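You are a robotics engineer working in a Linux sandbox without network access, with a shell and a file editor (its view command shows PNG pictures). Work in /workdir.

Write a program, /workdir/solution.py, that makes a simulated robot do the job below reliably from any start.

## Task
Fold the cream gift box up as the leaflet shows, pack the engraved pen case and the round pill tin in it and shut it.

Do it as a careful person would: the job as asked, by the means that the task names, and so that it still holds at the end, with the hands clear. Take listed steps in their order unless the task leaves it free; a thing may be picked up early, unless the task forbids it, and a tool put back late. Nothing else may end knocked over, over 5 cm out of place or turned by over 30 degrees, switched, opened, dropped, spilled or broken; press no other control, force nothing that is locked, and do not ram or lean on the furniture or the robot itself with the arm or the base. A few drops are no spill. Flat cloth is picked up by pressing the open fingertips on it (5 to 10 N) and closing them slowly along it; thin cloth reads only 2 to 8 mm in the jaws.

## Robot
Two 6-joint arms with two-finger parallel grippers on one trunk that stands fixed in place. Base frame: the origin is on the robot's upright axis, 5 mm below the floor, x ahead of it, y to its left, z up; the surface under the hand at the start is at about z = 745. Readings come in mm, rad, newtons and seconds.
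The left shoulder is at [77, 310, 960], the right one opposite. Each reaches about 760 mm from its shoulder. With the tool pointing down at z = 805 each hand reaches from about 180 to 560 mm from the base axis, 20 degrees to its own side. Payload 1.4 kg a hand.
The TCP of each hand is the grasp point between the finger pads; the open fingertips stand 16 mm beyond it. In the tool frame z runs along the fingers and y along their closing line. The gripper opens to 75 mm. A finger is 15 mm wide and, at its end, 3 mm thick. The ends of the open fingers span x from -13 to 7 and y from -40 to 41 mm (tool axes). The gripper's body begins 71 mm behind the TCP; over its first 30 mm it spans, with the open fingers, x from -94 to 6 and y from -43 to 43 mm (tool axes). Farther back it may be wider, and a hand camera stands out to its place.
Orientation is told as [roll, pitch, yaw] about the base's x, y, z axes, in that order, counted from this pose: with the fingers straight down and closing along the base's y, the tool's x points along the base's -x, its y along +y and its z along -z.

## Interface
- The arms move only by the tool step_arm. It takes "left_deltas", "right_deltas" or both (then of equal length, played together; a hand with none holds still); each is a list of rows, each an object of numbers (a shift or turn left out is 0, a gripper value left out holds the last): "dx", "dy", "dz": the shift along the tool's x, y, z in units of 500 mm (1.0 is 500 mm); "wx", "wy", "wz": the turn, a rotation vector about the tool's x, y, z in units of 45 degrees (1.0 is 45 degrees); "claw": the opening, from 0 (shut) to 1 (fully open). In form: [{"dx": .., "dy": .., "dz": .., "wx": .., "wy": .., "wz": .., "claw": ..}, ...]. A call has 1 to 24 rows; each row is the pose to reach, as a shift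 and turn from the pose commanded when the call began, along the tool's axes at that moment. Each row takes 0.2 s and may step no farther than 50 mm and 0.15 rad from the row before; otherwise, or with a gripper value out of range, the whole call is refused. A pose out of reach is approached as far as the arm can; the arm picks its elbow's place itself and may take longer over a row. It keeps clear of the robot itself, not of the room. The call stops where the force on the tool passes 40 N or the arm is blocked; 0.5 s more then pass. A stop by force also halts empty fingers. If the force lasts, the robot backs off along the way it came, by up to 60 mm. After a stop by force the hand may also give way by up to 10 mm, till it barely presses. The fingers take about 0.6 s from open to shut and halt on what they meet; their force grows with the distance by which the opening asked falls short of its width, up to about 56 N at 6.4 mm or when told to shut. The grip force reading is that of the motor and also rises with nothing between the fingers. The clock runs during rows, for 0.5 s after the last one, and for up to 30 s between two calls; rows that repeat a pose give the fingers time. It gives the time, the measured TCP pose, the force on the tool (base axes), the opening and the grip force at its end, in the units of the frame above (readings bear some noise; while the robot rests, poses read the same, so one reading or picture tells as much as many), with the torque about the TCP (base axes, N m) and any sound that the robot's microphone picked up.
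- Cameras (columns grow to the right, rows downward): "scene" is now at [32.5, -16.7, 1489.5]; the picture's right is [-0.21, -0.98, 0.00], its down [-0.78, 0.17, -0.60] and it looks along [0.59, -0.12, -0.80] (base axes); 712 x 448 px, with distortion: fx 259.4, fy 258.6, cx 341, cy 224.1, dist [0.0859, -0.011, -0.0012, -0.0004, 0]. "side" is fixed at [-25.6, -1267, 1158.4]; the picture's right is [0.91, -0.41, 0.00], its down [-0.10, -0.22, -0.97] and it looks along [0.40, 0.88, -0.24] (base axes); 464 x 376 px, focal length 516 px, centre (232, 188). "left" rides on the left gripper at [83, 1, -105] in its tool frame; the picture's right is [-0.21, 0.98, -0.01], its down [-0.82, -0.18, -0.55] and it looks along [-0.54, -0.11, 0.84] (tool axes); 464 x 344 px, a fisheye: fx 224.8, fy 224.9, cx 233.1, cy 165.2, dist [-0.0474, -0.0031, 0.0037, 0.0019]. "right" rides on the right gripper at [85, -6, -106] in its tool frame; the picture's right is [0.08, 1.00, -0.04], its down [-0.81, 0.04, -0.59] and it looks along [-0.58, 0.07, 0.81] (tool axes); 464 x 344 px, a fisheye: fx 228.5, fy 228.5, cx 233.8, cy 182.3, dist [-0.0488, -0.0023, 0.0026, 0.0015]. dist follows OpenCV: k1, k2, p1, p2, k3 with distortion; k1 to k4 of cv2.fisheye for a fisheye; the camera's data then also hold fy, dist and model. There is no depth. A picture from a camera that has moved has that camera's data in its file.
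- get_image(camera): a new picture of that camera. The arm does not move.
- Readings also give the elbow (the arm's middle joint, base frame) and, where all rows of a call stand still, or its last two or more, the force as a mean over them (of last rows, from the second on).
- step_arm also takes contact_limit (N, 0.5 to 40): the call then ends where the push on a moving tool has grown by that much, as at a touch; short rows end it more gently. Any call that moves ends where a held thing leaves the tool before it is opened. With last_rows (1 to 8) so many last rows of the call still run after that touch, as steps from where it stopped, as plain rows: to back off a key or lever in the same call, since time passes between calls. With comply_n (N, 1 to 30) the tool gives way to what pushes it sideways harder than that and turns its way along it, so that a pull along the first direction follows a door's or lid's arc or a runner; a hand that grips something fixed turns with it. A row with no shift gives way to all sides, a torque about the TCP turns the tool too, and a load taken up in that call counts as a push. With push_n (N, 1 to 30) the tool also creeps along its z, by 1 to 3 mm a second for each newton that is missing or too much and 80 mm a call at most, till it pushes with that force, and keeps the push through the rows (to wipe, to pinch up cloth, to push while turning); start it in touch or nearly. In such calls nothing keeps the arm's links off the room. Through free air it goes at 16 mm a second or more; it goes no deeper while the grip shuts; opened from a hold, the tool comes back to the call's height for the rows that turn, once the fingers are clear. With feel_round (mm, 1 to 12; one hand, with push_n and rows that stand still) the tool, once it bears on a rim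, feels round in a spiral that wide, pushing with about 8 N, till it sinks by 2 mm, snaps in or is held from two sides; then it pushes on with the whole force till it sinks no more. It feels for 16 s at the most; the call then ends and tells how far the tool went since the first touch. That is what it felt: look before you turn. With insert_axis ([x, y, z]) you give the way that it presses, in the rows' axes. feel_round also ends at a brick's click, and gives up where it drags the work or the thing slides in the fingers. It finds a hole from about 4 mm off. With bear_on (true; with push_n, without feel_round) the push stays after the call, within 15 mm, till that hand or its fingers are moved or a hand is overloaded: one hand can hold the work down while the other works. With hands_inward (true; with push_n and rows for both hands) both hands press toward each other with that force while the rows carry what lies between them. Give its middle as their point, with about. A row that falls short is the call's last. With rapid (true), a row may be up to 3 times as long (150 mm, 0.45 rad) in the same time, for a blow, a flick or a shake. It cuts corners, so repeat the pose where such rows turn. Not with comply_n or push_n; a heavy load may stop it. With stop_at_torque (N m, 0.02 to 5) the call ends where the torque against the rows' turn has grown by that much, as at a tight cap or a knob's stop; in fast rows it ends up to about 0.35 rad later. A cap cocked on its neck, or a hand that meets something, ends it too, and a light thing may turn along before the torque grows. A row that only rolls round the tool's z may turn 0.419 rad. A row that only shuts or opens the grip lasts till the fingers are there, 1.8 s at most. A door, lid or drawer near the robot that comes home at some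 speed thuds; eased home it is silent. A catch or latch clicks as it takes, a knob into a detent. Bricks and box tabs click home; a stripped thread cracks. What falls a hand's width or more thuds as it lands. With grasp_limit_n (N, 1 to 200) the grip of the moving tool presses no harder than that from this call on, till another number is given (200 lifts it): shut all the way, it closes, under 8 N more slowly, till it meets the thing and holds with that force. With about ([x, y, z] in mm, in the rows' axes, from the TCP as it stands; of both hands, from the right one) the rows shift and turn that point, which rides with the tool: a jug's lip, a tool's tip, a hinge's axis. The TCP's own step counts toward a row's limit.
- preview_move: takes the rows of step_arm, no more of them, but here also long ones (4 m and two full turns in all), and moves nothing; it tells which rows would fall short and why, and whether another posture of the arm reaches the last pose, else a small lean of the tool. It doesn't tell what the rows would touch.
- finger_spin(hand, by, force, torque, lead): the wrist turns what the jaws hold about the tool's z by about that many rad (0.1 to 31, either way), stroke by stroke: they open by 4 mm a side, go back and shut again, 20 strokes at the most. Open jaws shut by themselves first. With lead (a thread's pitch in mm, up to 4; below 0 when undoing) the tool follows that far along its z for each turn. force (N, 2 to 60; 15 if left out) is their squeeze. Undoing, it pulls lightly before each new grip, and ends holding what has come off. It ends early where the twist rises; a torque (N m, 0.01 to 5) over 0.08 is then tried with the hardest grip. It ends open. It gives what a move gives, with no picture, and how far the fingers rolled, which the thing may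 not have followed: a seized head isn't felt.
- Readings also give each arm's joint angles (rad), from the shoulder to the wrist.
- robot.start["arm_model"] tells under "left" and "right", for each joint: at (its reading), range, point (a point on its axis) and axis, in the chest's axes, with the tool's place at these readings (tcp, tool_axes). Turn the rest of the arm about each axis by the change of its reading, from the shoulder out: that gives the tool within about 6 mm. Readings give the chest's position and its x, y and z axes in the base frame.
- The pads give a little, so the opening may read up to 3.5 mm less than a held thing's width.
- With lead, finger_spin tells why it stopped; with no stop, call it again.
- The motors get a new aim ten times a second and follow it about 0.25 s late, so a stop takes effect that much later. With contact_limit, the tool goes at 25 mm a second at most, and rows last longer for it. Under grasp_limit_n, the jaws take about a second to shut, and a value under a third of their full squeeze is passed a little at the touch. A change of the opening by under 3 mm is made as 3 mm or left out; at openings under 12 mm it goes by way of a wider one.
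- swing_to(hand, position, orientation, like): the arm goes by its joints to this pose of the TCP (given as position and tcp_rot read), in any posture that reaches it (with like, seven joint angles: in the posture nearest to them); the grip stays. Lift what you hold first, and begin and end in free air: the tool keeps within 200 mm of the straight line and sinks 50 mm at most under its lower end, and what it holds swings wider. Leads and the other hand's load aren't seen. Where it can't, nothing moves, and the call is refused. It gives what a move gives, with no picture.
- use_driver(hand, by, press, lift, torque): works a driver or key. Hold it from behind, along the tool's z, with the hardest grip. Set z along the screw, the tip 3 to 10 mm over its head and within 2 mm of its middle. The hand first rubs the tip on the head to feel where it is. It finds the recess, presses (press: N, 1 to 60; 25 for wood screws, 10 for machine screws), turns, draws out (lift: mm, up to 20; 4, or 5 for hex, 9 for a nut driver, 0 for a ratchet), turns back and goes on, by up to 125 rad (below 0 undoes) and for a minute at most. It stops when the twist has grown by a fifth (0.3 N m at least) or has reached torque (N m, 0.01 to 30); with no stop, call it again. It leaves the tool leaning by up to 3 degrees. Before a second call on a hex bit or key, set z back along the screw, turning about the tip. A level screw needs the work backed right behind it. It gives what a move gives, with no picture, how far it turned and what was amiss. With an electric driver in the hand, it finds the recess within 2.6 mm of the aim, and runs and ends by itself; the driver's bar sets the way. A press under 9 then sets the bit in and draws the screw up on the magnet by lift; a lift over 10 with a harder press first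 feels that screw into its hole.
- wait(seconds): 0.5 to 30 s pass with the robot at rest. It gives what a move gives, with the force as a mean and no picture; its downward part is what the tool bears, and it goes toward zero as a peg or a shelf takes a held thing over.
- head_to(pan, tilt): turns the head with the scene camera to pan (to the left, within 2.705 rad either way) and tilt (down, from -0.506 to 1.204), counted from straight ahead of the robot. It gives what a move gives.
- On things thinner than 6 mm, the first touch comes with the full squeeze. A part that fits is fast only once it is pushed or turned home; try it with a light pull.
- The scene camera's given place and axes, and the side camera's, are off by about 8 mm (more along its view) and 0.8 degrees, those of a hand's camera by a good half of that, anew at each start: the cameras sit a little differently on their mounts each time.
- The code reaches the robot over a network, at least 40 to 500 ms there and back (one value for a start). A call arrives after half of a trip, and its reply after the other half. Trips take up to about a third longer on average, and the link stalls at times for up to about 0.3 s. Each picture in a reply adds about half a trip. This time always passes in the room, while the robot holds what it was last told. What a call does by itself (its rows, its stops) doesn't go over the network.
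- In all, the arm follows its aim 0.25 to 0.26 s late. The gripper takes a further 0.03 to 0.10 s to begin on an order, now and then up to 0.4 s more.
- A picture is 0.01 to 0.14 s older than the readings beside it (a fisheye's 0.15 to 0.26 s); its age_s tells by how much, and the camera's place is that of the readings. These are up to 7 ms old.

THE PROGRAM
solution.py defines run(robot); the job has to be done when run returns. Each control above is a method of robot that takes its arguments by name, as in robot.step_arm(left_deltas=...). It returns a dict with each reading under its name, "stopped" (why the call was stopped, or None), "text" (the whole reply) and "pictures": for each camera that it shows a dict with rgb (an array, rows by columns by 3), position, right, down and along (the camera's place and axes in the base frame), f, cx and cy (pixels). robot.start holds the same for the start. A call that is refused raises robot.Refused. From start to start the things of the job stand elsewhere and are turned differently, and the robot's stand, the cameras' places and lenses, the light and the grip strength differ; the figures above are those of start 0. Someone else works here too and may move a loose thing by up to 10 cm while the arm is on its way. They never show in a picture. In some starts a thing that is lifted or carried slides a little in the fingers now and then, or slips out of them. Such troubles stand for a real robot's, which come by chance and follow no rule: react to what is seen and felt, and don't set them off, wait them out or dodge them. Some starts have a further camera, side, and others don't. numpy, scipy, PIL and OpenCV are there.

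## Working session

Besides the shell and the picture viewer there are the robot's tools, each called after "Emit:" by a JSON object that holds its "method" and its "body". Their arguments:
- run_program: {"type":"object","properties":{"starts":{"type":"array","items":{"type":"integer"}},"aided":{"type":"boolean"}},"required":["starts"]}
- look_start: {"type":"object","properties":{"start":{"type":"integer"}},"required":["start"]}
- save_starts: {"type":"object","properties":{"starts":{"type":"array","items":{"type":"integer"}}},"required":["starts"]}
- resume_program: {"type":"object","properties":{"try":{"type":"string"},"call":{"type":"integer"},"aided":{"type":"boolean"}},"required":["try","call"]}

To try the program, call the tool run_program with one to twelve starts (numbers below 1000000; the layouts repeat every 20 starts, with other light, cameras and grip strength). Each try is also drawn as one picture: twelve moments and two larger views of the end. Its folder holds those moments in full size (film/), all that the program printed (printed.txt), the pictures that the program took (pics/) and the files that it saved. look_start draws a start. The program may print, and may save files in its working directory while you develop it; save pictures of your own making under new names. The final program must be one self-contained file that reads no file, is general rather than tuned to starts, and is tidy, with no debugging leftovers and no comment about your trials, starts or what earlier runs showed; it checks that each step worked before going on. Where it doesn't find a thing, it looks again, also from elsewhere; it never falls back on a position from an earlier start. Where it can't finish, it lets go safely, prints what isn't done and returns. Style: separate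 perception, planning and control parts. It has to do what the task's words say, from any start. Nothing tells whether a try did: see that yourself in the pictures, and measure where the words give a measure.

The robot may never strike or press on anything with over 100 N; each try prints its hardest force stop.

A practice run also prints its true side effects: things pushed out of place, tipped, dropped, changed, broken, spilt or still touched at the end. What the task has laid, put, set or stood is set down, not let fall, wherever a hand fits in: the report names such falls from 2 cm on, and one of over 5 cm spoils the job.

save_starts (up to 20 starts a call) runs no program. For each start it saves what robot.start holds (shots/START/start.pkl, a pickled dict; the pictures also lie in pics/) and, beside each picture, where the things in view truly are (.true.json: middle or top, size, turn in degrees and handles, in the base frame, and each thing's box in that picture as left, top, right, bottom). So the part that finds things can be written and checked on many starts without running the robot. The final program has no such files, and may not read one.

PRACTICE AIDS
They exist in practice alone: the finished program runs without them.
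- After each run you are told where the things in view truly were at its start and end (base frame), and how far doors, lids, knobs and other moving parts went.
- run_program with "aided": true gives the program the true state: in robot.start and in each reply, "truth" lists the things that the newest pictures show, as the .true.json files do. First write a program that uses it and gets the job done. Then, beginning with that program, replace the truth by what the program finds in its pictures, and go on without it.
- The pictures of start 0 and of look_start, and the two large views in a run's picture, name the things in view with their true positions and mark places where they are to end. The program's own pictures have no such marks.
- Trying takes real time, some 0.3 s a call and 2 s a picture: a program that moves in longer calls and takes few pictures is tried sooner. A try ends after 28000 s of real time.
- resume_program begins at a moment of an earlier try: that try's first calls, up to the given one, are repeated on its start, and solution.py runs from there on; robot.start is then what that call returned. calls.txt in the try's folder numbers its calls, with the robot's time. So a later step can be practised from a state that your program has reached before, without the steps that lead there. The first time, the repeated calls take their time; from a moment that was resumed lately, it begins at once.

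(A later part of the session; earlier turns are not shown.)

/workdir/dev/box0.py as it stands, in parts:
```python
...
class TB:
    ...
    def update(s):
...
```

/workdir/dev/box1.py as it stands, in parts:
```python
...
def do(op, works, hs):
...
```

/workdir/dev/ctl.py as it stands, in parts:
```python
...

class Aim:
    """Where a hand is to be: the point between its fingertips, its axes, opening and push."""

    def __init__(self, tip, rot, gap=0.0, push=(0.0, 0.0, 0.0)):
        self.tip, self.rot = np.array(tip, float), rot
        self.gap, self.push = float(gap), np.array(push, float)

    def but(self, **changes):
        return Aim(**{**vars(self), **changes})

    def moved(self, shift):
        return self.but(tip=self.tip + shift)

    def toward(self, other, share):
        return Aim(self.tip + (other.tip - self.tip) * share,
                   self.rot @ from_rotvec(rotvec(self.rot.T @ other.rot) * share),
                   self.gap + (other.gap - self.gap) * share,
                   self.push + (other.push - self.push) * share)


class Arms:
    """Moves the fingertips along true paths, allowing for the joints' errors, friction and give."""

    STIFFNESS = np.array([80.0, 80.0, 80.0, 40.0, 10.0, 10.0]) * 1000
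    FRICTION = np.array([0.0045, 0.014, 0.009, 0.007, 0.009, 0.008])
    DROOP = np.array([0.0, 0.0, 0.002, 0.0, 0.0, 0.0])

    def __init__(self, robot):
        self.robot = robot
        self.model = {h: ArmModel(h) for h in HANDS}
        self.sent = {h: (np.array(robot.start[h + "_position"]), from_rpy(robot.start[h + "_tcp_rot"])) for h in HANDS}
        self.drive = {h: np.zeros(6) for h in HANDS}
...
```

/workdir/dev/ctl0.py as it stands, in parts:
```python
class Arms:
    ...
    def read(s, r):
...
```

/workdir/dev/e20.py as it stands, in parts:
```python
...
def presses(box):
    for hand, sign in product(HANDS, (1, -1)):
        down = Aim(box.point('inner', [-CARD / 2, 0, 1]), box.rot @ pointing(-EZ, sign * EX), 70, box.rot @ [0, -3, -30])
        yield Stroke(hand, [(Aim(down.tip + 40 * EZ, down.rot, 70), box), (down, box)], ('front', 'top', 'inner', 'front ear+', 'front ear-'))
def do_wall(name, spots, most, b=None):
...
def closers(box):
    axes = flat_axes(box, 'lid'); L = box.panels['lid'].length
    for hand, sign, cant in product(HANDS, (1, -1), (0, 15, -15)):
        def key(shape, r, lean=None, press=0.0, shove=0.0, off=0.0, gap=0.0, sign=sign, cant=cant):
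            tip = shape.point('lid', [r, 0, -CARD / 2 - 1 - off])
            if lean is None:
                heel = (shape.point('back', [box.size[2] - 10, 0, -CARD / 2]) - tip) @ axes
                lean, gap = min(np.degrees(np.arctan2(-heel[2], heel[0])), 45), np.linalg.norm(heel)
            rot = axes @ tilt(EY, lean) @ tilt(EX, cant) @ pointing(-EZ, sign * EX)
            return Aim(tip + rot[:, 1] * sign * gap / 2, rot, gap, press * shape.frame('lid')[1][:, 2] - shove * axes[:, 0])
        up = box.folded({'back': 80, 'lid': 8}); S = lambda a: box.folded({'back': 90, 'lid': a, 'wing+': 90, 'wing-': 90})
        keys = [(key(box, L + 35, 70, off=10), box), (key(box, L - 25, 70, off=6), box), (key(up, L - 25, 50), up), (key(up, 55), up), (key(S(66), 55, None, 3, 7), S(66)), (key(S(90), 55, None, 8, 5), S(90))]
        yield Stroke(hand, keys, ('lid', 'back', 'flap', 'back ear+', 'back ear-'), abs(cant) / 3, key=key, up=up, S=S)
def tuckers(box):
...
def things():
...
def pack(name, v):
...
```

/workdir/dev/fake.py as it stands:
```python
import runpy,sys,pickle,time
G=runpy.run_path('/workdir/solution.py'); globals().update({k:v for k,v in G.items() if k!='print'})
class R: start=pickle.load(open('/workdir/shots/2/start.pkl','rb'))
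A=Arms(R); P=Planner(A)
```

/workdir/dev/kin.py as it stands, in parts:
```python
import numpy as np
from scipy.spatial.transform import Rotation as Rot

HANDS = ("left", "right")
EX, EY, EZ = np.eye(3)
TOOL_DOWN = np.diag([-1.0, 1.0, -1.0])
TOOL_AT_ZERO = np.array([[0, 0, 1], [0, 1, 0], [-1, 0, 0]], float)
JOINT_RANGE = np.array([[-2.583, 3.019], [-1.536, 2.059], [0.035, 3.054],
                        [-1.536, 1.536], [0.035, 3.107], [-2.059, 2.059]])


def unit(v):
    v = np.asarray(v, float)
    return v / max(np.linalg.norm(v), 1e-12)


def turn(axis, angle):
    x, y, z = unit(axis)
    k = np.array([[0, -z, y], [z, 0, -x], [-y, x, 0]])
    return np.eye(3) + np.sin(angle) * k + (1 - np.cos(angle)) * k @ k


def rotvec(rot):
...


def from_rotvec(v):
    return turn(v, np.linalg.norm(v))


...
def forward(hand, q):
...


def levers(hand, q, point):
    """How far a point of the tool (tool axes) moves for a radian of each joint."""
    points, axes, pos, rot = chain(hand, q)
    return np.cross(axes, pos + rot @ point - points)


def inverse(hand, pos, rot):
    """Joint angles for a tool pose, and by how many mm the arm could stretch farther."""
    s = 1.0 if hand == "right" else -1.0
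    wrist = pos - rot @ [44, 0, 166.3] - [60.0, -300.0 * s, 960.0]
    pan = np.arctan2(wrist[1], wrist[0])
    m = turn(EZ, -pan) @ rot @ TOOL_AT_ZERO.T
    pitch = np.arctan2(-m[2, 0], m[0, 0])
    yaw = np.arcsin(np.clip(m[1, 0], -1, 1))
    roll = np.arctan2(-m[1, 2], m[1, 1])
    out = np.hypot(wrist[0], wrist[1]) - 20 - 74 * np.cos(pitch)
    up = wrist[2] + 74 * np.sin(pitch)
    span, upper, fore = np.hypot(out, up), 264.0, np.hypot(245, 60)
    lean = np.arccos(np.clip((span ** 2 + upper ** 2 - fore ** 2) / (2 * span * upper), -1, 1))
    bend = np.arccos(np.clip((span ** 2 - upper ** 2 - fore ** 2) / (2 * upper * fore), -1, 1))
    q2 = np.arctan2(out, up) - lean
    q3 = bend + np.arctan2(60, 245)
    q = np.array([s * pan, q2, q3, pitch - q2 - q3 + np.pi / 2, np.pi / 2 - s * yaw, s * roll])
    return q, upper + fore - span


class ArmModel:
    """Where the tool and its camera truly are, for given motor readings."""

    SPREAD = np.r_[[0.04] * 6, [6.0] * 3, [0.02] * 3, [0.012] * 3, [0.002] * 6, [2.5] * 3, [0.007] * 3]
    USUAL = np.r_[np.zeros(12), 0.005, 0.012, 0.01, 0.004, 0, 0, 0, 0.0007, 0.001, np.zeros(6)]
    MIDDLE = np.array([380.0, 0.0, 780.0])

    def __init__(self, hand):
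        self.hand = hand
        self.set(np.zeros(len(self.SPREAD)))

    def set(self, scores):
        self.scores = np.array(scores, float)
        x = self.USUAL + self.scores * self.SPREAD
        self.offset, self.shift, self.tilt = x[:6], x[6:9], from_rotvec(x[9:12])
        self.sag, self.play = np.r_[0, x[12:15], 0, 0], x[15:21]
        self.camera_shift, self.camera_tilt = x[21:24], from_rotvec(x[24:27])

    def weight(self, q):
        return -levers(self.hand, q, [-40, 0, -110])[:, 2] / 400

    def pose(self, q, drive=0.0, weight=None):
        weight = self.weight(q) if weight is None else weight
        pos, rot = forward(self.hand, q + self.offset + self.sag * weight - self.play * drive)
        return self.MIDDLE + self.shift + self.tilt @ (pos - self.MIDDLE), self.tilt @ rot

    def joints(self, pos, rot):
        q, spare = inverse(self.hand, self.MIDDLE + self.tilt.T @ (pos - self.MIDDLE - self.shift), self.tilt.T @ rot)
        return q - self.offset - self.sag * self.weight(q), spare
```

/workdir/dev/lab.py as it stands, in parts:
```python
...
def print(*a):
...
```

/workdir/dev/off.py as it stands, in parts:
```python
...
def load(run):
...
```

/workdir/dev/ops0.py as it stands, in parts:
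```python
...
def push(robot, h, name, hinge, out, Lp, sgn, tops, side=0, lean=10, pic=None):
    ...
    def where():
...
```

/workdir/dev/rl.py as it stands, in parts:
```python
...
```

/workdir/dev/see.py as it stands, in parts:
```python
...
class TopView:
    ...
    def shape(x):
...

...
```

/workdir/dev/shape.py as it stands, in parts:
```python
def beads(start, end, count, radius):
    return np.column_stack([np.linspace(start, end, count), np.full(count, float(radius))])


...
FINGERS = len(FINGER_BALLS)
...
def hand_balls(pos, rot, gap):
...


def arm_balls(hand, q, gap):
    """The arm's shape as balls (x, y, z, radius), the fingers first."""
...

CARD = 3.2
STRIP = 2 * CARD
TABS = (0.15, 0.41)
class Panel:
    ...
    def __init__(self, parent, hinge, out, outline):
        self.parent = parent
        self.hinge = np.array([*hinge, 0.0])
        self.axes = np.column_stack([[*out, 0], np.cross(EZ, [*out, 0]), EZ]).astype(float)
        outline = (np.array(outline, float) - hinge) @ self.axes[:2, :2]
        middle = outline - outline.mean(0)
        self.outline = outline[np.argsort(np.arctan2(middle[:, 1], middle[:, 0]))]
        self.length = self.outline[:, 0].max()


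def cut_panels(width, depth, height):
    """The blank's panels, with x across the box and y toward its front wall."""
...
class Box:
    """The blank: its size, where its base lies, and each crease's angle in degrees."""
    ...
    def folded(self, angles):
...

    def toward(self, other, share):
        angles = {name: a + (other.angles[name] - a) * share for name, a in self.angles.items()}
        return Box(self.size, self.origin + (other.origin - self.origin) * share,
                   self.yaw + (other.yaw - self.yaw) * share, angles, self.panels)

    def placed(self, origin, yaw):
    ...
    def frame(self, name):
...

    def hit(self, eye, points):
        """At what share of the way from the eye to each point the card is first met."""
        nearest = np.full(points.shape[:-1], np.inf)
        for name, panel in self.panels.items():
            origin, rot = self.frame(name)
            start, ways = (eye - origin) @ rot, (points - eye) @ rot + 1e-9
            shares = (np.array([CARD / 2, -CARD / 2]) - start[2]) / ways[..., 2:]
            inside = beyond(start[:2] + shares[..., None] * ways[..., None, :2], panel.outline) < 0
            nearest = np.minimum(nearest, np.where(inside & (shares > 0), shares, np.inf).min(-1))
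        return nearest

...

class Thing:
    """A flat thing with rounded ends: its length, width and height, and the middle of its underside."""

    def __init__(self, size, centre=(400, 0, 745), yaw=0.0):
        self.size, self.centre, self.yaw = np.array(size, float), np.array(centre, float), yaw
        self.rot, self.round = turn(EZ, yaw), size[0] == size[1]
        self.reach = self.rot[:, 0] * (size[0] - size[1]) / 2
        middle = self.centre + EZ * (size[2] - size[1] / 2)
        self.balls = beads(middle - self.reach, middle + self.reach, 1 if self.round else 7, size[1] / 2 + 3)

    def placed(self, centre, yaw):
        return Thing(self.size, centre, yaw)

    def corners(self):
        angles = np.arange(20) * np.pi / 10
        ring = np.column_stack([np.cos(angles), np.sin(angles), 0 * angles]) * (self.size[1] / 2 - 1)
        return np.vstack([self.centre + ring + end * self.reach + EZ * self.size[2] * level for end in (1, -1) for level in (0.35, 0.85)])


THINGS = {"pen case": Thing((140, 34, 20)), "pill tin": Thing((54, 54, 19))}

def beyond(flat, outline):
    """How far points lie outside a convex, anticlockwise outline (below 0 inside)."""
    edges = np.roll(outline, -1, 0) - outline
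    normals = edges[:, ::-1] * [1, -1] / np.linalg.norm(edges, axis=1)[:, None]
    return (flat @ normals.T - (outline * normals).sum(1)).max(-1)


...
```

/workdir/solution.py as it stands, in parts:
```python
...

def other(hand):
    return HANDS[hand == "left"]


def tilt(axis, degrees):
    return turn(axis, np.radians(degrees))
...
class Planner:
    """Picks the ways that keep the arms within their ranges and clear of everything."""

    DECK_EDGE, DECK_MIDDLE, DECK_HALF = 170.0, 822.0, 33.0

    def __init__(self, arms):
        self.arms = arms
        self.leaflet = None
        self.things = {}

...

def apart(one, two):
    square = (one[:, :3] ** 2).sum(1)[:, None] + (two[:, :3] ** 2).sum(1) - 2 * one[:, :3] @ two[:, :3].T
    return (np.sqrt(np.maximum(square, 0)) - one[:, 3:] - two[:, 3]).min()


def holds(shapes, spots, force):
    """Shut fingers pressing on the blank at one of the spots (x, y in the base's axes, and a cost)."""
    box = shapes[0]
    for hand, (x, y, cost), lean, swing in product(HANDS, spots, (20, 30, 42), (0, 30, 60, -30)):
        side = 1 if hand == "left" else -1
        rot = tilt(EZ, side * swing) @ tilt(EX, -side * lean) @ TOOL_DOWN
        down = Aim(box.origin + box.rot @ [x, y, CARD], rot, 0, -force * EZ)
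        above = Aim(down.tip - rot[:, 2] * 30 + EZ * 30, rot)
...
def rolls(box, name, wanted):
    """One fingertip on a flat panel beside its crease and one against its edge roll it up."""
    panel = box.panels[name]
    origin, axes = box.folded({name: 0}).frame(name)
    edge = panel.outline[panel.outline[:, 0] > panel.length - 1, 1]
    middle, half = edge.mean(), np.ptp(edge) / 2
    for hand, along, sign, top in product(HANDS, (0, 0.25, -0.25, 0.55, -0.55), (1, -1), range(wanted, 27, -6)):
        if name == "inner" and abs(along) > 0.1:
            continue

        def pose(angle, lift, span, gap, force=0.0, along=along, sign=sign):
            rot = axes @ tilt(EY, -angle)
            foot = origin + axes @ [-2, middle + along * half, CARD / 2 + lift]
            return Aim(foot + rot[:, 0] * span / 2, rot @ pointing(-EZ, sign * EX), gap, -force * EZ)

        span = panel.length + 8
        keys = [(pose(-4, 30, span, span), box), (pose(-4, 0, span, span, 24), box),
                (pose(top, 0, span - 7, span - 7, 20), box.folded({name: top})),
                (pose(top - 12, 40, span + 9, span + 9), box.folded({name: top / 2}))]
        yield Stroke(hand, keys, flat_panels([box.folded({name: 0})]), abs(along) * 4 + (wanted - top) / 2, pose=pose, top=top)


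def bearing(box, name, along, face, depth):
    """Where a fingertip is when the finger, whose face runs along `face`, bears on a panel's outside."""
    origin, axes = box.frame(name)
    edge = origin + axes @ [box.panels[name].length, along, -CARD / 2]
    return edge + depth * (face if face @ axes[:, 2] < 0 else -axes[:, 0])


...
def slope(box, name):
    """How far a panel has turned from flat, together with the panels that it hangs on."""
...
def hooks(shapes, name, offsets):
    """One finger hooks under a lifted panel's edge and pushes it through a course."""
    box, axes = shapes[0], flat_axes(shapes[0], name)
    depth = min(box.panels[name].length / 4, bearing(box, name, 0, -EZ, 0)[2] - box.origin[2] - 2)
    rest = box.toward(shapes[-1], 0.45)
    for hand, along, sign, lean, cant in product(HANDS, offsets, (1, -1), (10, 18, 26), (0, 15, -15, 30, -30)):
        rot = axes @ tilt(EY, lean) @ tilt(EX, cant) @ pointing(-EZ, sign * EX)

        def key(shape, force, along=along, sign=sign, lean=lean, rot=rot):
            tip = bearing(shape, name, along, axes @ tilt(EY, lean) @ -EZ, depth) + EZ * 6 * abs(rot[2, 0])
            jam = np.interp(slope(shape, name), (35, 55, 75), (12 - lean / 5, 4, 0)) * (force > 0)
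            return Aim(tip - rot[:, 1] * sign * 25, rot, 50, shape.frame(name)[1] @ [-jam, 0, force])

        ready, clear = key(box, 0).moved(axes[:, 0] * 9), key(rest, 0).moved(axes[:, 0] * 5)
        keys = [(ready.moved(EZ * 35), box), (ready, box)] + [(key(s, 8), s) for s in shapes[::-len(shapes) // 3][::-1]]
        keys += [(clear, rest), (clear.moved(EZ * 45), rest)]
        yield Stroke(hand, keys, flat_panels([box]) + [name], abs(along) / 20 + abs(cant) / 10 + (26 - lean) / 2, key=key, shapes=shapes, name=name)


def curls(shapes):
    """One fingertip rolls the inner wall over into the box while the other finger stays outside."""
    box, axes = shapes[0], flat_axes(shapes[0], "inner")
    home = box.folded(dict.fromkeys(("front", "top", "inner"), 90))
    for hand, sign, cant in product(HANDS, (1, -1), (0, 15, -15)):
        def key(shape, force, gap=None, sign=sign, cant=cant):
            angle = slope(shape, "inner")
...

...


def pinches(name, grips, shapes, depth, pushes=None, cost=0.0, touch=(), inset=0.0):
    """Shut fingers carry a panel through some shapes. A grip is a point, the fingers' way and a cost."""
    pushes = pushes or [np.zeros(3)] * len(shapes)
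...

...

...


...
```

View /tmp/a.png

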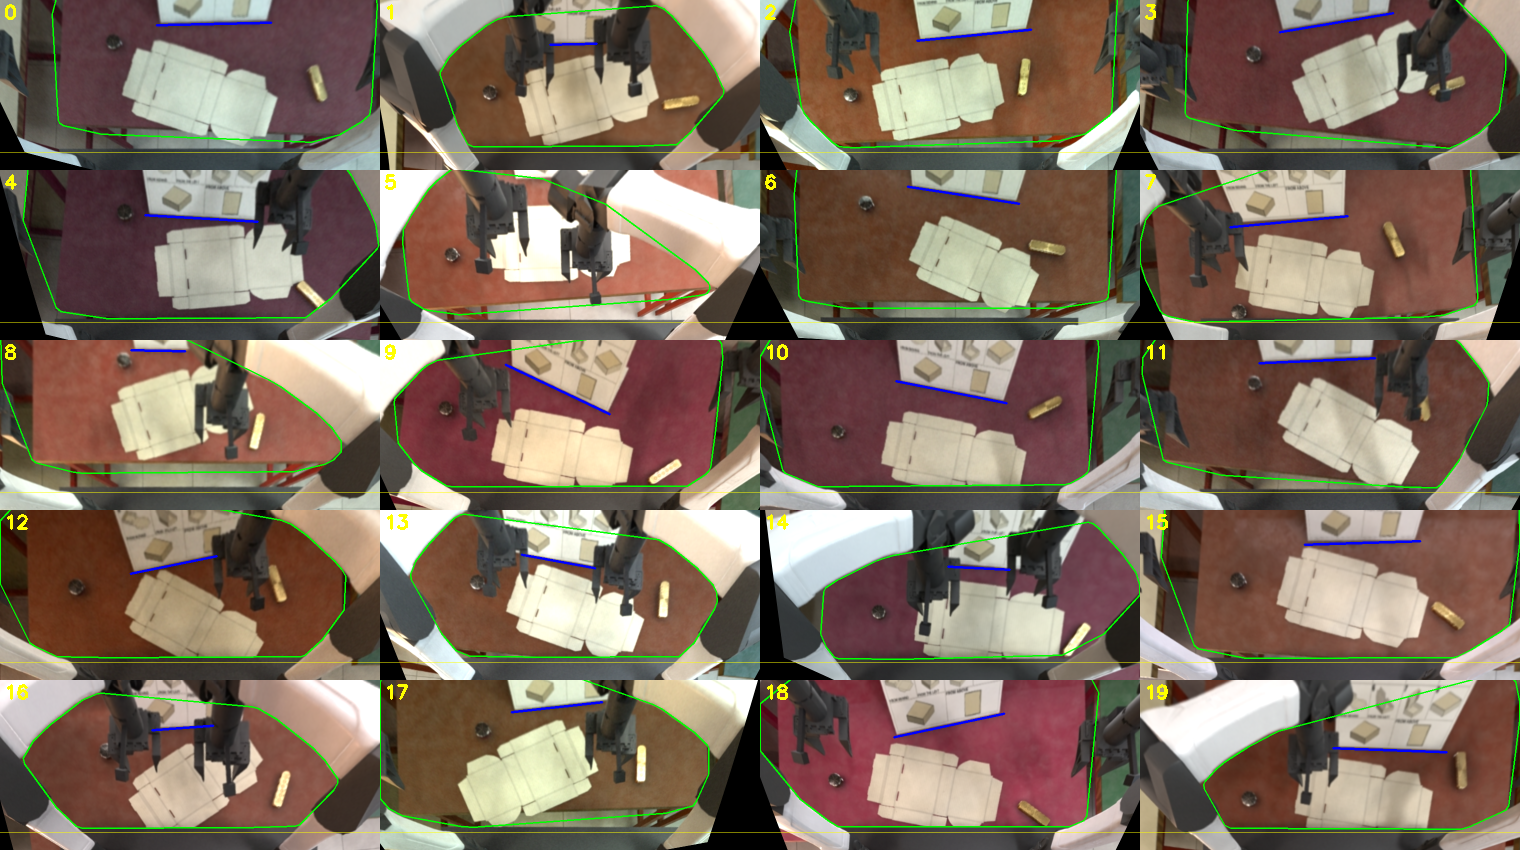

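```bash
cd /workdir; mkdir -p old; cp -r dev old/dev_057; cd dev; mkdir -p attic; mv e[0-9]*.py box0.py ctl0.py err0.py err1.py fr0.py geo0.py ops0.py fit0.py cal0.py fake.py rl.py trace.py box1.py attic/
python3 - <<'P'
s=open('kin.py').read()
s=s.replace('''import numpy as np
from scipy.spatial.transform import Rotation as Rot

HANDS''','''"""Folds a flat mailer box, packs a pen case and a pill tin in it and shuts it.

The parts, in order: models of the arms and the box, perception, planning, control and the job.
Lengths are in mm and forces in N; the angles of creases and of a hand's lean are in degrees.
"""
from functools import cached_property, partial
from itertools import product

import cv2
import numpy as np
from scipy.spatial.transform import Rotation as Rot
from scipy.stats import siegelslopes

# ======================================================================================
# Models: the arms
# ======================================================================================

HANDS''')
s=s.replace('''    x, y, z = unit(axis)
    k = np.array([[0, -z, y], [z, 0, -x], [-y, x, 0]])
    return np.eye(3) + np.sin(angle) * k + (1 - np.cos(angle)) * k @ k
''','''    (x, y, z), s, c = axis.tolist(), float(np.sin(angle)), float(np.cos(angle))
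    k = 1 - c
    return np.array([[k * x * x + c, k * x * y - s * z, k * x * z + s * y],
                     [k * x * y + s * z, k * y * y + c, k * y * z - s * x],
                     [k * x * z - s * y, k * y * z + s * x, k * z * z + c]])


def tilt(axis, degrees):
    return turn(axis, np.radians(degrees))


def pointing(z, y):
    """The tool's axes with the fingers along z and closing along y."""
    z = unit(z)
    y = unit(y - z * np.dot(y, z))
    return np.column_stack([np.cross(y, z), y, z])
''').replace("return turn(v, np.linalg.norm(v))","return turn(unit(v), np.linalg.norm(v))")
s=s.replace('''def unit(v):''','''def other(hand):
    return HANDS[hand == "left"]


def unit(v):''')
s=s.replace('''[-2.059, 2.059]])
''','''[-2.059, 2.059]])
JOINT_STIFFNESS = np.array([80.0, 80.0, 80.0, 40.0, 10.0, 10.0]) * 1000
TIP = np.array([0.0, 0.0, 16.0])
OPENING = 75.0
''')
a=s.index('    wrist = pos - rot @ [44'); b=s.index('    span, upper, fore')
s=s[:a]+'''    x, y, z = (pos - rot @ [44, 0, 166.3] - [60.0, -300.0 * s, 960.0]).T
    pan, m = np.arctan2(y, x), (rot @ TOOL_AT_ZERO.T).T
    ahead, across = np.cos(pan) * m[:, 0] + np.sin(pan) * m[:, 1], np.cos(pan) * m[:, 1] - np.sin(pan) * m[:, 0]
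    pitch = np.arctan2(-m[0, 2], ahead[0])
    yaw = np.arctan2(across[0], np.hypot(across[1], across[2]))
    roll = np.arctan2(-across[2], across[1])
    out, up = np.hypot(x, y) - 20 - 74 * np.cos(pitch), z + 74 * np.sin(pitch)
'''+s[b:]
s=s.replace("np.pi / 2 - s * yaw, s * roll])\n    return q,","np.pi / 2 - s * yaw, s * roll])\n    return q.T,")
s=s.replace('"""Joint angles for a tool pose, and','"""Joint angles for a tool pose (or a list of them), and')
s=s.replace('''    return np.cross(axes, pos + rot @ point - points)''','''    arms = pos + rot @ point - points
    return axes[:, [1, 2, 0]] * arms[:, [2, 0, 1]] - axes[:, [2, 0, 1]] * arms[:, [1, 2, 0]]''')
a=s.index('    def joints(self, pos, rot):')
s=s[:a]+'''    def rough_joints(self, pos, rot):
        q, spare = inverse(self.hand, self.MIDDLE + (pos - self.MIDDLE - self.shift) @ self.tilt, self.tilt.T @ rot)
        return q - self.offset, spare

    def joints(self, aim):
        q, spare = self.rough_joints(aim.pos, aim.rot)
        return q - self.sag * self.weight(q), spare

    def aim(self, q, gap, drive=0.0):
        pos, rot = self.pose(q, drive)
        return Aim(pos + rot @ TIP, rot, gap)
'''
s=s.replace('''class ArmModel:''','''class Aim:
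    """Where a hand is to be: the point between its fingertips, its axes, opening and push."""

    def __init__(self, tip, rot, gap=0.0, push=(0.0, 0.0, 0.0)):
        self.tip, self.rot = np.array(tip, float), rot
        self.gap, self.push = float(gap), np.array(push, float)

    @property
    def pos(self):
        return self.tip - self.rot @ TIP

    def but(self, **changes):
        return Aim(**{**vars(self), **changes})

    def moved(self, shift):
        return self.but(tip=self.tip + shift)

    def relaxed(self):
        return Aim(self.tip, self.rot, self.gap)

    def toward(self, end, share):
        return Aim(self.tip + (end.tip - self.tip) * share,
                   self.rot @ from_rotvec(rotvec(self.rot.T @ end.rot) * share),
                   self.gap + (end.gap - self.gap) * share,
                   self.push + (end.push - self.push) * share)

    def angle_to(self, end):
        return np.linalg.norm(rotvec(self.rot.T @ end.rot))


class ArmModel:''')
open('kin.py','w').write(s)

s=open('shape.py').read()
s=s.replace('''CARD = 3.2
''','''def apart(one, two):
    """The gap between two sets of balls; the first may be a list of such sets."""
    square = (one[..., :3] ** 2).sum(-1)[..., None] + (two[:, :3] ** 2).sum(1) - 2 * one[..., :3] @ two[:, :3].T
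    return (np.sqrt(np.maximum(square, 0)) - one[..., 3:] - two[:, 3]).min((-2, -1))


# ======================================================================================
# Models: the box and the things
# ======================================================================================

CARD = 3.2
''')
s=s.replace('''    return np.column_stack([np.linspace(start, end, count), np.full(count, float(radius))])''','''    shares = np.arange(count)[:, None] / max(count - 1, 1)
    return (1 - shares) * [*start, radius] + shares * [*end, radius]''')
s=s.replace('''        self.length = self.outline[:, 0].max()
''','''        self.length = self.outline[:, 0].max()
        normals, offsets = borders(self.outline)
        self.planes = np.vstack([np.resize(np.column_stack([normals, 0 * offsets, offsets]), (5, 4)), [0, 0, 1, 0]])
''')
a=s.index('    def hit(self'); b=s.index('class Thing:')
s=s[:a]+'''    def slope(self, name):
        """How far a panel has turned from flat, together with the panels that it hangs on."""
        return self.angles[name] + (self.slope(self.panels[name].parent) if name != "base" else 0)

    def lift(self, name):
        """How high a panel's free edge is off the table."""
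        return self.point(name, [self.panels[name].length, 0, -CARD / 2])[2] - self.origin[2]

    def flat_axes(self, name):
        return self.rot @ self.panels[name].axes

    @cached_property
    def lying(self):
        return [name for name in self.panels if self.corners(name)[:, 2].max() < self.origin[2] + 7]

    @cached_property
    def planes(self):
        normals = [panel.planes[:, :3] @ self.frame(name)[1].T for name, panel in self.panels.items()]
        offsets = [panel.planes[:, 3] + n @ self.frame(name)[0] for n, (name, panel) in zip(normals, self.panels.items())]
        return np.stack(normals, 1), np.stack(offsets, 1)[..., None]

    @cached_property
    def balls(self):
        corners = [self.corners(name) for name in self.panels]
        return np.vstack([beads(a, b, int(np.linalg.norm(b - a) / 30) + 2, 2)[1:]
                          for c in corners for a, b in zip(c, np.roll(c, 1, 0))])

    def heights(self, points):
        """How far points lie beyond the five edges and the face of each panel."""
        normals, offsets = self.planes
        return normals @ points.T - offsets

    def distances(self, points):
        heights = self.heights(points)
        return np.hypot(np.maximum(heights[:5].max(0), 0), heights[5]) - CARD / 2

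    def hit(self, eye, points):
        """At what share of the way from the eye to each point the card is first met."""
        start = self.heights(eye[None])
        ways = self.heights(points.reshape(-1, 3)) - start + 1e-9
        shares = (np.array([CARD / 2, -CARD / 2])[:, None, None] - start[5]) / ways[5]
        inside = (start[:5] + shares[:, None] * ways[:5]).max(1) < 0
        return np.where(inside & (shares > 0), shares, np.inf).min((0, 1)).reshape(points.shape[:-1])


'''+s[b:]
s=s.replace('''    def toward(self, other, share):
        angles = {name: a + (other.angles[name] - a) * share for name, a in self.angles.items()}
        return Box(self.size, self.origin + (other.origin - self.origin) * share,
                   self.yaw + (other.yaw - self.yaw) * share, angles, self.panels)''','''    def toward(self, end, share):
        angles = {name: a + (end.angles[name] - a) * share for name, a in self.angles.items()}
        return Box(self.size, self.origin + (end.origin - self.origin) * share,
                   self.yaw + (end.yaw - self.yaw) * share, angles, self.panels)''')
a=s.index('def beyond(')
s=s[:a]+'''def borders(outline):
    edges = np.roll(outline, -1, 0) - outline
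    normals = edges[:, ::-1] * [1, -1] / np.linalg.norm(edges, axis=1)[:, None]
    return normals, (outline * normals).sum(1)


def beyond(flat, outline):
    """How far points lie outside a convex, anticlockwise outline (below 0 inside)."""
    normals, offsets = borders(outline)
    return (flat @ normals.T - offsets).max(-1)


class World:
    """What is known of the box, the table and the things to pack."""

    def __init__(self):
        self.box = self.table = None
        self.things = {}
        self.doubt = 25.0
'''
open('shape.py','w').write(s)
P
cat > plan.py <<'P'


# ======================================================================================
# Planning: the strokes that a hand could make
# ======================================================================================

SIDES = ("side+", "side-")
EARS = ("front ear+", "front ear-", "back ear+", "back ear-")
FRONT = ("front", "top", "inner")
WINGS = ("wing+", "wing-")


class Stroke:
    """A way for one hand: key aims with the box's shape at each, and what its fingers may touch."""

    def __init__(self, hand, keys, touch=(), cost=0.0, **details):
        self.hand, self.keys, self.touch, self.cost = hand, keys, touch, cost
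        self.aims = [aim for aim, _ in keys]
        self.margin, self.balls = -np.inf, None
        vars(self).update(details)


def holds(shapes, spots, force, first=None):
    """Shut fingers press on a spot (panel, x, y, cost) and go with it; first is the shape before they do."""
    first = first or shapes[0]
    lying = set.intersection(*(set(shape.lying) for shape in shapes))
    for hand, (name, x, y, cost), lean, swing in product(HANDS, spots, (20, 30, 42), (0, 30, 60, -30)):
        side = 1 if hand == "left" else -1
        rot = tilt(EZ, side * swing) @ tilt(EX, -side * lean) @ TOOL_DOWN

        def key(shape, push=0.0, name=name, spot=(x, y, CARD / 2), rot=rot):
            return Aim(shape.point(name, spot), rot, 0, -push * EZ)

        away = 30 * (EZ - rot[:, 2])
        keys = [(key(first).moved(away), first)] + [(key(shape, force), shape) for shape in shapes]
        yield Stroke(hand, keys, lying | {name}, cost + (lean > 40) * force / 2, key=key, away=away, first=first, shapes=shapes)


def rolls(box, name):
    """One fingertip on a flat panel beside its crease and one against its edge roll it up."""
    panel, flat = box.panels[name], box.folded({name: 0})
    origin, axes = np.r_[flat.frame(name)[0][:2], box.origin[2] + CARD], box.flat_axes(name)
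    edge = panel.outline[panel.outline[:, 0] > panel.length - 1, 1]
    raised = {angle: box.folded({name: angle}) for angle in (34, 28, 17, 14)}
    for hand, along, sign, top in product(HANDS, (0, 0.25, -0.25, 0.55, -0.55), (1, -1), (34, 28)):
        place = edge.mean() + along * (20 if name == "inner" else np.ptp(edge) / 2)

        def pose(angle, lift, span, gap, force=0.0, place=place, grip=pointing(-EZ, sign * EX)):
            rot = axes @ tilt(EY, -angle)
            return Aim(origin + axes @ [-2, place, lift] + rot[:, 0] * span / 2, rot @ grip, gap, -force * EZ)

        span = panel.length + 8
        keys = [(pose(-4, 30, span, span), box), (pose(-4, 0, span, span, 24), box),
                (pose(top, 0, span - 7, span - 7, 20), raised[top]), (pose(top - 12, 40, span + 9, span + 9), raised[top / 2])]
        yield Stroke(hand, keys, [*flat.lying, name, panel.parent], abs(along) * 4 + (34 - top) / 2,
                     pose=pose, top=top, length=panel.length)


def bearing(box, name, along, face, depth):
    """Where a fingertip is when the finger, whose face runs along `face`, bears on a panel's outside."""
    origin, axes = box.frame(name)
    edge = origin + axes @ [box.panels[name].length, along, -CARD / 2]
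    return edge + depth * (face if face @ axes[:, 2] < 0 else -axes[:, 0])


def course(box, name, stations):
    """Shapes that lead through the stations' angles, in steps of about 2 mm at the panel's edge."""
    shapes, edge = [box], [box.panels[name].length, 0, 0]
    for angles in stations:
        start, end = shapes[-1], shapes[-1].folded(angles)
        count = int(0.575 * np.linalg.norm(end.point(name, edge) - start.point(name, edge))) + 1
        shapes += [start.toward(end, (k + 1) / count) for k in range(count)]
    return shapes


def hooks(shapes, name, offsets):
    """One finger hooks under a lifted panel's edge and pushes it through a course."""
    box, axes = shapes[0], shapes[0].flat_axes(name)
    depth = min(box.panels[name].length / 4, box.lift(name) - 1.5)
    rest = box.folded({name: max(0.5 * shapes[-1].angles[name], box.angles[name])})
    for hand, along, sign, lean, cant in product(HANDS, offsets, (1, -1), (10, 18, 26), (0, 15, -15, 30, -30)):
        rot = axes @ tilt(EY, lean) @ tilt(EX, cant) @ pointing(-EZ, sign * EX)

        def key(shape, force, along=along, sign=sign, lean=lean, rot=rot):
            tip = bearing(shape, name, along, axes @ tilt(EY, lean) @ -EZ, depth) + EZ * 6 * abs(rot[2, 0])
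            jam = np.interp(shape.slope(name), (35, 55, 75), (12 - lean / 5, 4, 0)) * (force > 0)
            return Aim(tip - rot[:, 1] * sign * 25, rot, 50, shape.frame(name)[1] @ [-jam, 0, force])

        ready, clear = key(box, 0).moved(axes[:, 0] * 9), key(rest, 0).moved(axes[:, 0] * 5)
        keys = [(ready.moved(EZ * 35), box), (ready, box)] + [(key(s, 8), s) for s in shapes[::-len(shapes) // 3][::-1]]
        keys += [(clear, rest), (clear.moved(EZ * 45), rest)]
        yield Stroke(hand, keys, [*box.lying, name], abs(along) / 20 + abs(cant) / 10 + (26 - lean) / 2, key=key, shapes=shapes)


def curls(shapes):
    """One fingertip rolls the inner wall over into the box while the other finger stays outside."""
    box, axes = shapes[0], shapes[0].flat_axes("inner")
    home = box.folded(dict.fromkeys(FRONT, 90))
    for hand, sign, cant in product(HANDS, (1, -1), (0, 15, -15)):
        def key(shape, force, gap=None, sign=sign, cant=cant):
            angle = shape.slope("inner")
            gap = np.interp(angle, (100, 160), (30, 66)) if gap is None else gap
            rot = axes @ tilt(EY, np.interp(angle, (60, 130), (35, 0))) @ tilt(EX, cant) @ pointing(-EZ, sign * EX)
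            tip = shape.point("inner", [box.panels["inner"].length - 16, 0, -CARD / 2 - np.interp(angle, (120, 180), (3, 0))])
            return Aim(tip + rot[:, 1] * sign * gap / 2, rot, gap, force * shape.frame("inner")[1][:, 2])

        ready = key(box, 0).moved(axes[:, 0] * 14)
        keys = [(ready.moved(EZ * 40), box), (ready, box)] + [(key(s, 10), s) for s in shapes[::-len(shapes) // 3][::-1]]
        keys += [(key(home, 0, 10), home), (key(home, 0, 30).moved(EZ * 70), home)]
        yield Stroke(hand, keys, ("base", *FRONT), abs(cant) / 5, key=key, shapes=shapes, home=home)


def pinches(name, grips, shapes, depth, pushes=None, touch=()):
    """Shut fingers carry a panel through some shapes. A grip is a point, the fingers' way and a cost."""
    pushes = pushes or [np.zeros(3)] * len(shapes)
    for hand, sign, (point, way, cost) in product(HANDS, (1, -1), grips):
        def key(shape, gap, back=0.0, push=(0, 0, 0), point=point, local=pointing([*way, 0], sign * EZ)):
            origin, axes = shape.frame(name)
            return Aim(origin + axes @ ([*point, 0] - local[:, 2] * back), axes @ local, gap, push)

        keys = [(key(shapes[0], 28, depth + 25), shapes[0]), (key(shapes[0], 28), shapes[0])]
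        keys += [(key(shape, CARD, 0, push), shape) for shape, push in zip(shapes[1:], pushes[1:])]
        keys += [(key(shapes[-1], 24, depth + 25), shapes[-1])]
        yield Stroke(hand, keys, (name, shapes[0].panels[name].parent, *touch), cost,
                     key=key, shapes=shapes, pushes=pushes, along=point[1], entry=[keys[1][0]] * 2)


def edge_grips(box, name, depth, offsets=(0,), slants=(0, 0.3, -0.3, 0.6, -0.6)):
    return [((box.panels[name].length - depth, along), (-np.cos(slant), np.sin(slant)), abs(slant) * 10 + abs(along) / 20)
            for slant in slants for along in offsets]


def scoops(box, name, shapes, pushes):
    """Pinches whose lower finger first slides along the table under the panel's lifted edge."""
    out, lifted, halfway = box.flat_axes(name)[:, 0], shapes[0].frame(name)[1], box.toward(shapes[0], 0.5)
    for pinch in pinches(name, edge_grips(box, name, 22, (0, 30, -30)), shapes, 22, pushes):
        grip, up = pinch.aims[1], lifted[:, 2]
        edge = box.point(name, [box.panels[name].length, pinch.along, 0])
        edge[2] = box.origin[2] + 2.5 + 7 * abs(grip.rot[2, 0])
        before, under = (grip.but(tip=edge + out * reach + up * 14) for reach in (12, -10))
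        entry = [before, before.but(push=-1.5 * EZ), under.but(push=-1.5 * EZ),
                 grip.but(tip=bearing(halfway, name, pinch.along, -lifted[:, 0], 22) + up * 14), grip.moved(up * 12.4), grip.but(gap=8)]
        yield Stroke(pinch.hand, [(before.moved(40 * EZ), box), (under, box)] + pinch.keys[1:], pinch.touch, pinch.cost,
                     key=pinch.key, shapes=shapes, pushes=pushes, entry=entry)


def closed(box, lid, flap=None):
    return box.folded({"back": 90, "lid": lid, "flap": flap or box.angles["flap"], **dict.fromkeys(WINGS, 90)})


def closers(box):
    """Shut fingers lift the lid; then one finger on the lid and one on the back wall bend it over."""
    axes, rim = box.flat_axes("lid"), box.panels["lid"].length - 25
    upright = box if box.slope("lid") > 75 else box.folded({"back": 80, "lid": max(box.angles["lid"], 8)})
    for hand, sign, cant in product(HANDS, (1, -1), (0, 15, -15)):
        def key(shape, press=0.0, shove=0.0, radius=55.0, lean=None, off=0.0, sign=sign, cant=cant):
            tip, gap = shape.point("lid", [radius, 0, -CARD / 2 - 1 - off]), 0.0
            if lean is None:
                heel = (shape.point("back", [box.size[2] - 10, 0, -CARD / 2]) - tip) @ axes
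                lean, gap = min(np.degrees(np.arctan2(-heel[2], heel[0])), 45), min(np.linalg.norm(heel), OPENING)
            rot = axes @ tilt(EY, lean) @ tilt(EX, cant) @ pointing(-EZ, sign * EX)
            return Aim(tip + rot[:, 1] * sign * gap / 2, rot, gap, press * shape.frame("lid")[1][:, 2] - shove * axes[:, 0])

        if upright is box:
            keys, lifting = [(key(box, off=25), box), (key(box), box)], []
        else:
            lifting = [key(box.toward(upright, k), 1, 0, rim, 70 - 20 * k) for k in np.linspace(0, 1, 5)]
            keys = [(key(box, 0, 0, rim + 60, 70, 10), box), (key(box, 0, 0, rim, 70, 6), box), (lifting[-1], upright), (key(upright), upright)]
        keys += [(key(closed(box, lid), press, shove), closed(box, lid)) for lid, press, shove in ((66, 3, 7), (90, 8, 5))]
        keys += [(key(closed(box, 90), radius=50).moved(40 * EZ), closed(box, 90, 90))]
        yield Stroke(hand, keys, ("lid", "back", "flap", *EARS), abs(cant) / 3, key=key, upright=upright, lifting=lifting)


def tuckers(box):
    """Shut fingers back up the front wall and then bend the lid's flap in behind it."""
    axes = box.flat_axes("front")
    for hand, spin, cant, lean in product(HANDS, (0, 180, 90, -90), (0, 15, -15, 30, -30), (60, 50)):
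        def key(shape, name, radius, force=0.0, off=0.0, rot=axes @ tilt(EY, lean) @ tilt(EX, cant) @ tilt(EZ, spin) @ pointing(-EZ, EX)):
            return Aim(shape.point(name, [radius, 0, -CARD / 2]) + axes[:, 0] * off, rot, 0, -force * axes[:, 0])

        keys = [(key(box, "front", 30, 0, 35), box), (key(box, "front", 25), closed(box, 62, 65))]
        keys += [(key(closed(box, lid, 105), "flap", 20, 6), closed(box, lid, 105)) for lid in (62, 79)]
        keys += [(key(closed(box, 90), "lid", box.panels["lid"].length - 15).moved(45 * EZ), closed(box, 90, 90))]
        yield Stroke(hand, keys, ("lid", "flap", *FRONT, *EARS), abs(cant) / 5 + (60 - lean) / 3 + (spin % 180) / 30, key=key)


# ======================================================================================
# Planning: the choices for each step, as one list of strokes for each hand that it takes
# ======================================================================================

def front_shapes(*rows):
    return [dict(zip(FRONT, row)) for row in rows]


def base_spots(*places):
    return [("base", 0, y, abs(y - places[0]) / 20) for y in places]


def to_lift_edge(name, box):
    return [rolls(box, name)]


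def to_raise_side(name, box):
    shapes = course(box, name, [{name: angle} for angle in (75, 130, 172) if angle > box.angles[name]])
    spots = [("base", x * box.panels[name].axes[0, 0], y, 0) for x in (0, -30) for y in (-35, 0, 35)]
    return hooks(shapes, name, (20, -20, 50, -50)), holds([box, shapes[-1]], spots, 22)


def to_turn_ear(name, most, box):
    panel = box.panels[name]
    up = panel.axes[0, 1] * np.sign(panel.hinge[0])
    point = panel.length - 9, up * ((panel.outline[:, 1] * up).max() - 22)
    grips = [(point, (-np.sin(slant), -up * np.cos(slant)), abs(slant - 0.3) * 10) for slant in (0, 0.15, 0.3, 0.5)]
    shapes = [box] + [box.folded({panel.parent: 87, name: a}) for a in (max(50, box.angles[name]), 105, most, 92)]
    spots = [("lid", box.panels["lid"].length / 2, 0, 0), ("inner", box.size[2] / 2, 0, 0)]
    return pinches(name, grips, shapes, 22), holds([box], spots, 10)


def to_raise_front(box):
    shapes = [box.folded(angles) for angles in front_shapes((20, 5, 16), (50, 5, 14), (88, 5, 14), (48, 0, 5))]
    pushes = [force * shape.frame("front")[1][:, 2] for force, shape in zip((0, 1, 3, 0), shapes)]
    return scoops(box, "inner", shapes, pushes), holds([box, shapes[2]], base_spots(30, 0, -30), 20)


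def to_crease_top(box):
    depth = box.panels["inner"].length + 4.5
    shapes = [box.folded(angles) for angles in [{"inner": 4}] + front_shapes((35, 45, 4), (24, 110, 4), (36, 64, 4))]
    pushes = [force * shape.frame("front")[1][:, 2] for force, shape in zip((0, -5, -7, 0), shapes)]
    return (pinches("inner", edge_grips(box, "inner", depth, slants=(0,)), shapes, depth, pushes, ["front"]),
            holds([box], [("back", 22, 0, 0)], 18))


def to_curl_inner(box):
    stations = [row for row in ((72, 66, 13), (86, 80, 26)) if sum(row) > box.slope("inner")] + [(86, 92, 45)]
    shapes = course(box, "inner", front_shapes(*stations))
    return curls(shapes), holds([box, shapes[-1]], base_spots(30, 0, -30), 15)


def to_raise_back(box):
    shapes = [box.folded({"back": angle}) for angle in (max(38 - box.angles["flap"], 8), 45, 86, 45, 20)]
    pushes = [force * shape.frame("lid")[1][:, 0] for force, shape in zip((0, 1, 2, 0, 0), shapes)]
    return scoops(box, "flap", shapes, pushes), holds([box, shapes[2]], base_spots(-50, -20, 10), 18)


def to_fold_on_lid(name, most, box):
    pressed = box.folded({"base": -box.angles["back"], "lid": 0})
    shapes = course(pressed, name, [{name: angle} for angle in (75, 130) if box.angles[name] < angle < most] + [{name: most}])
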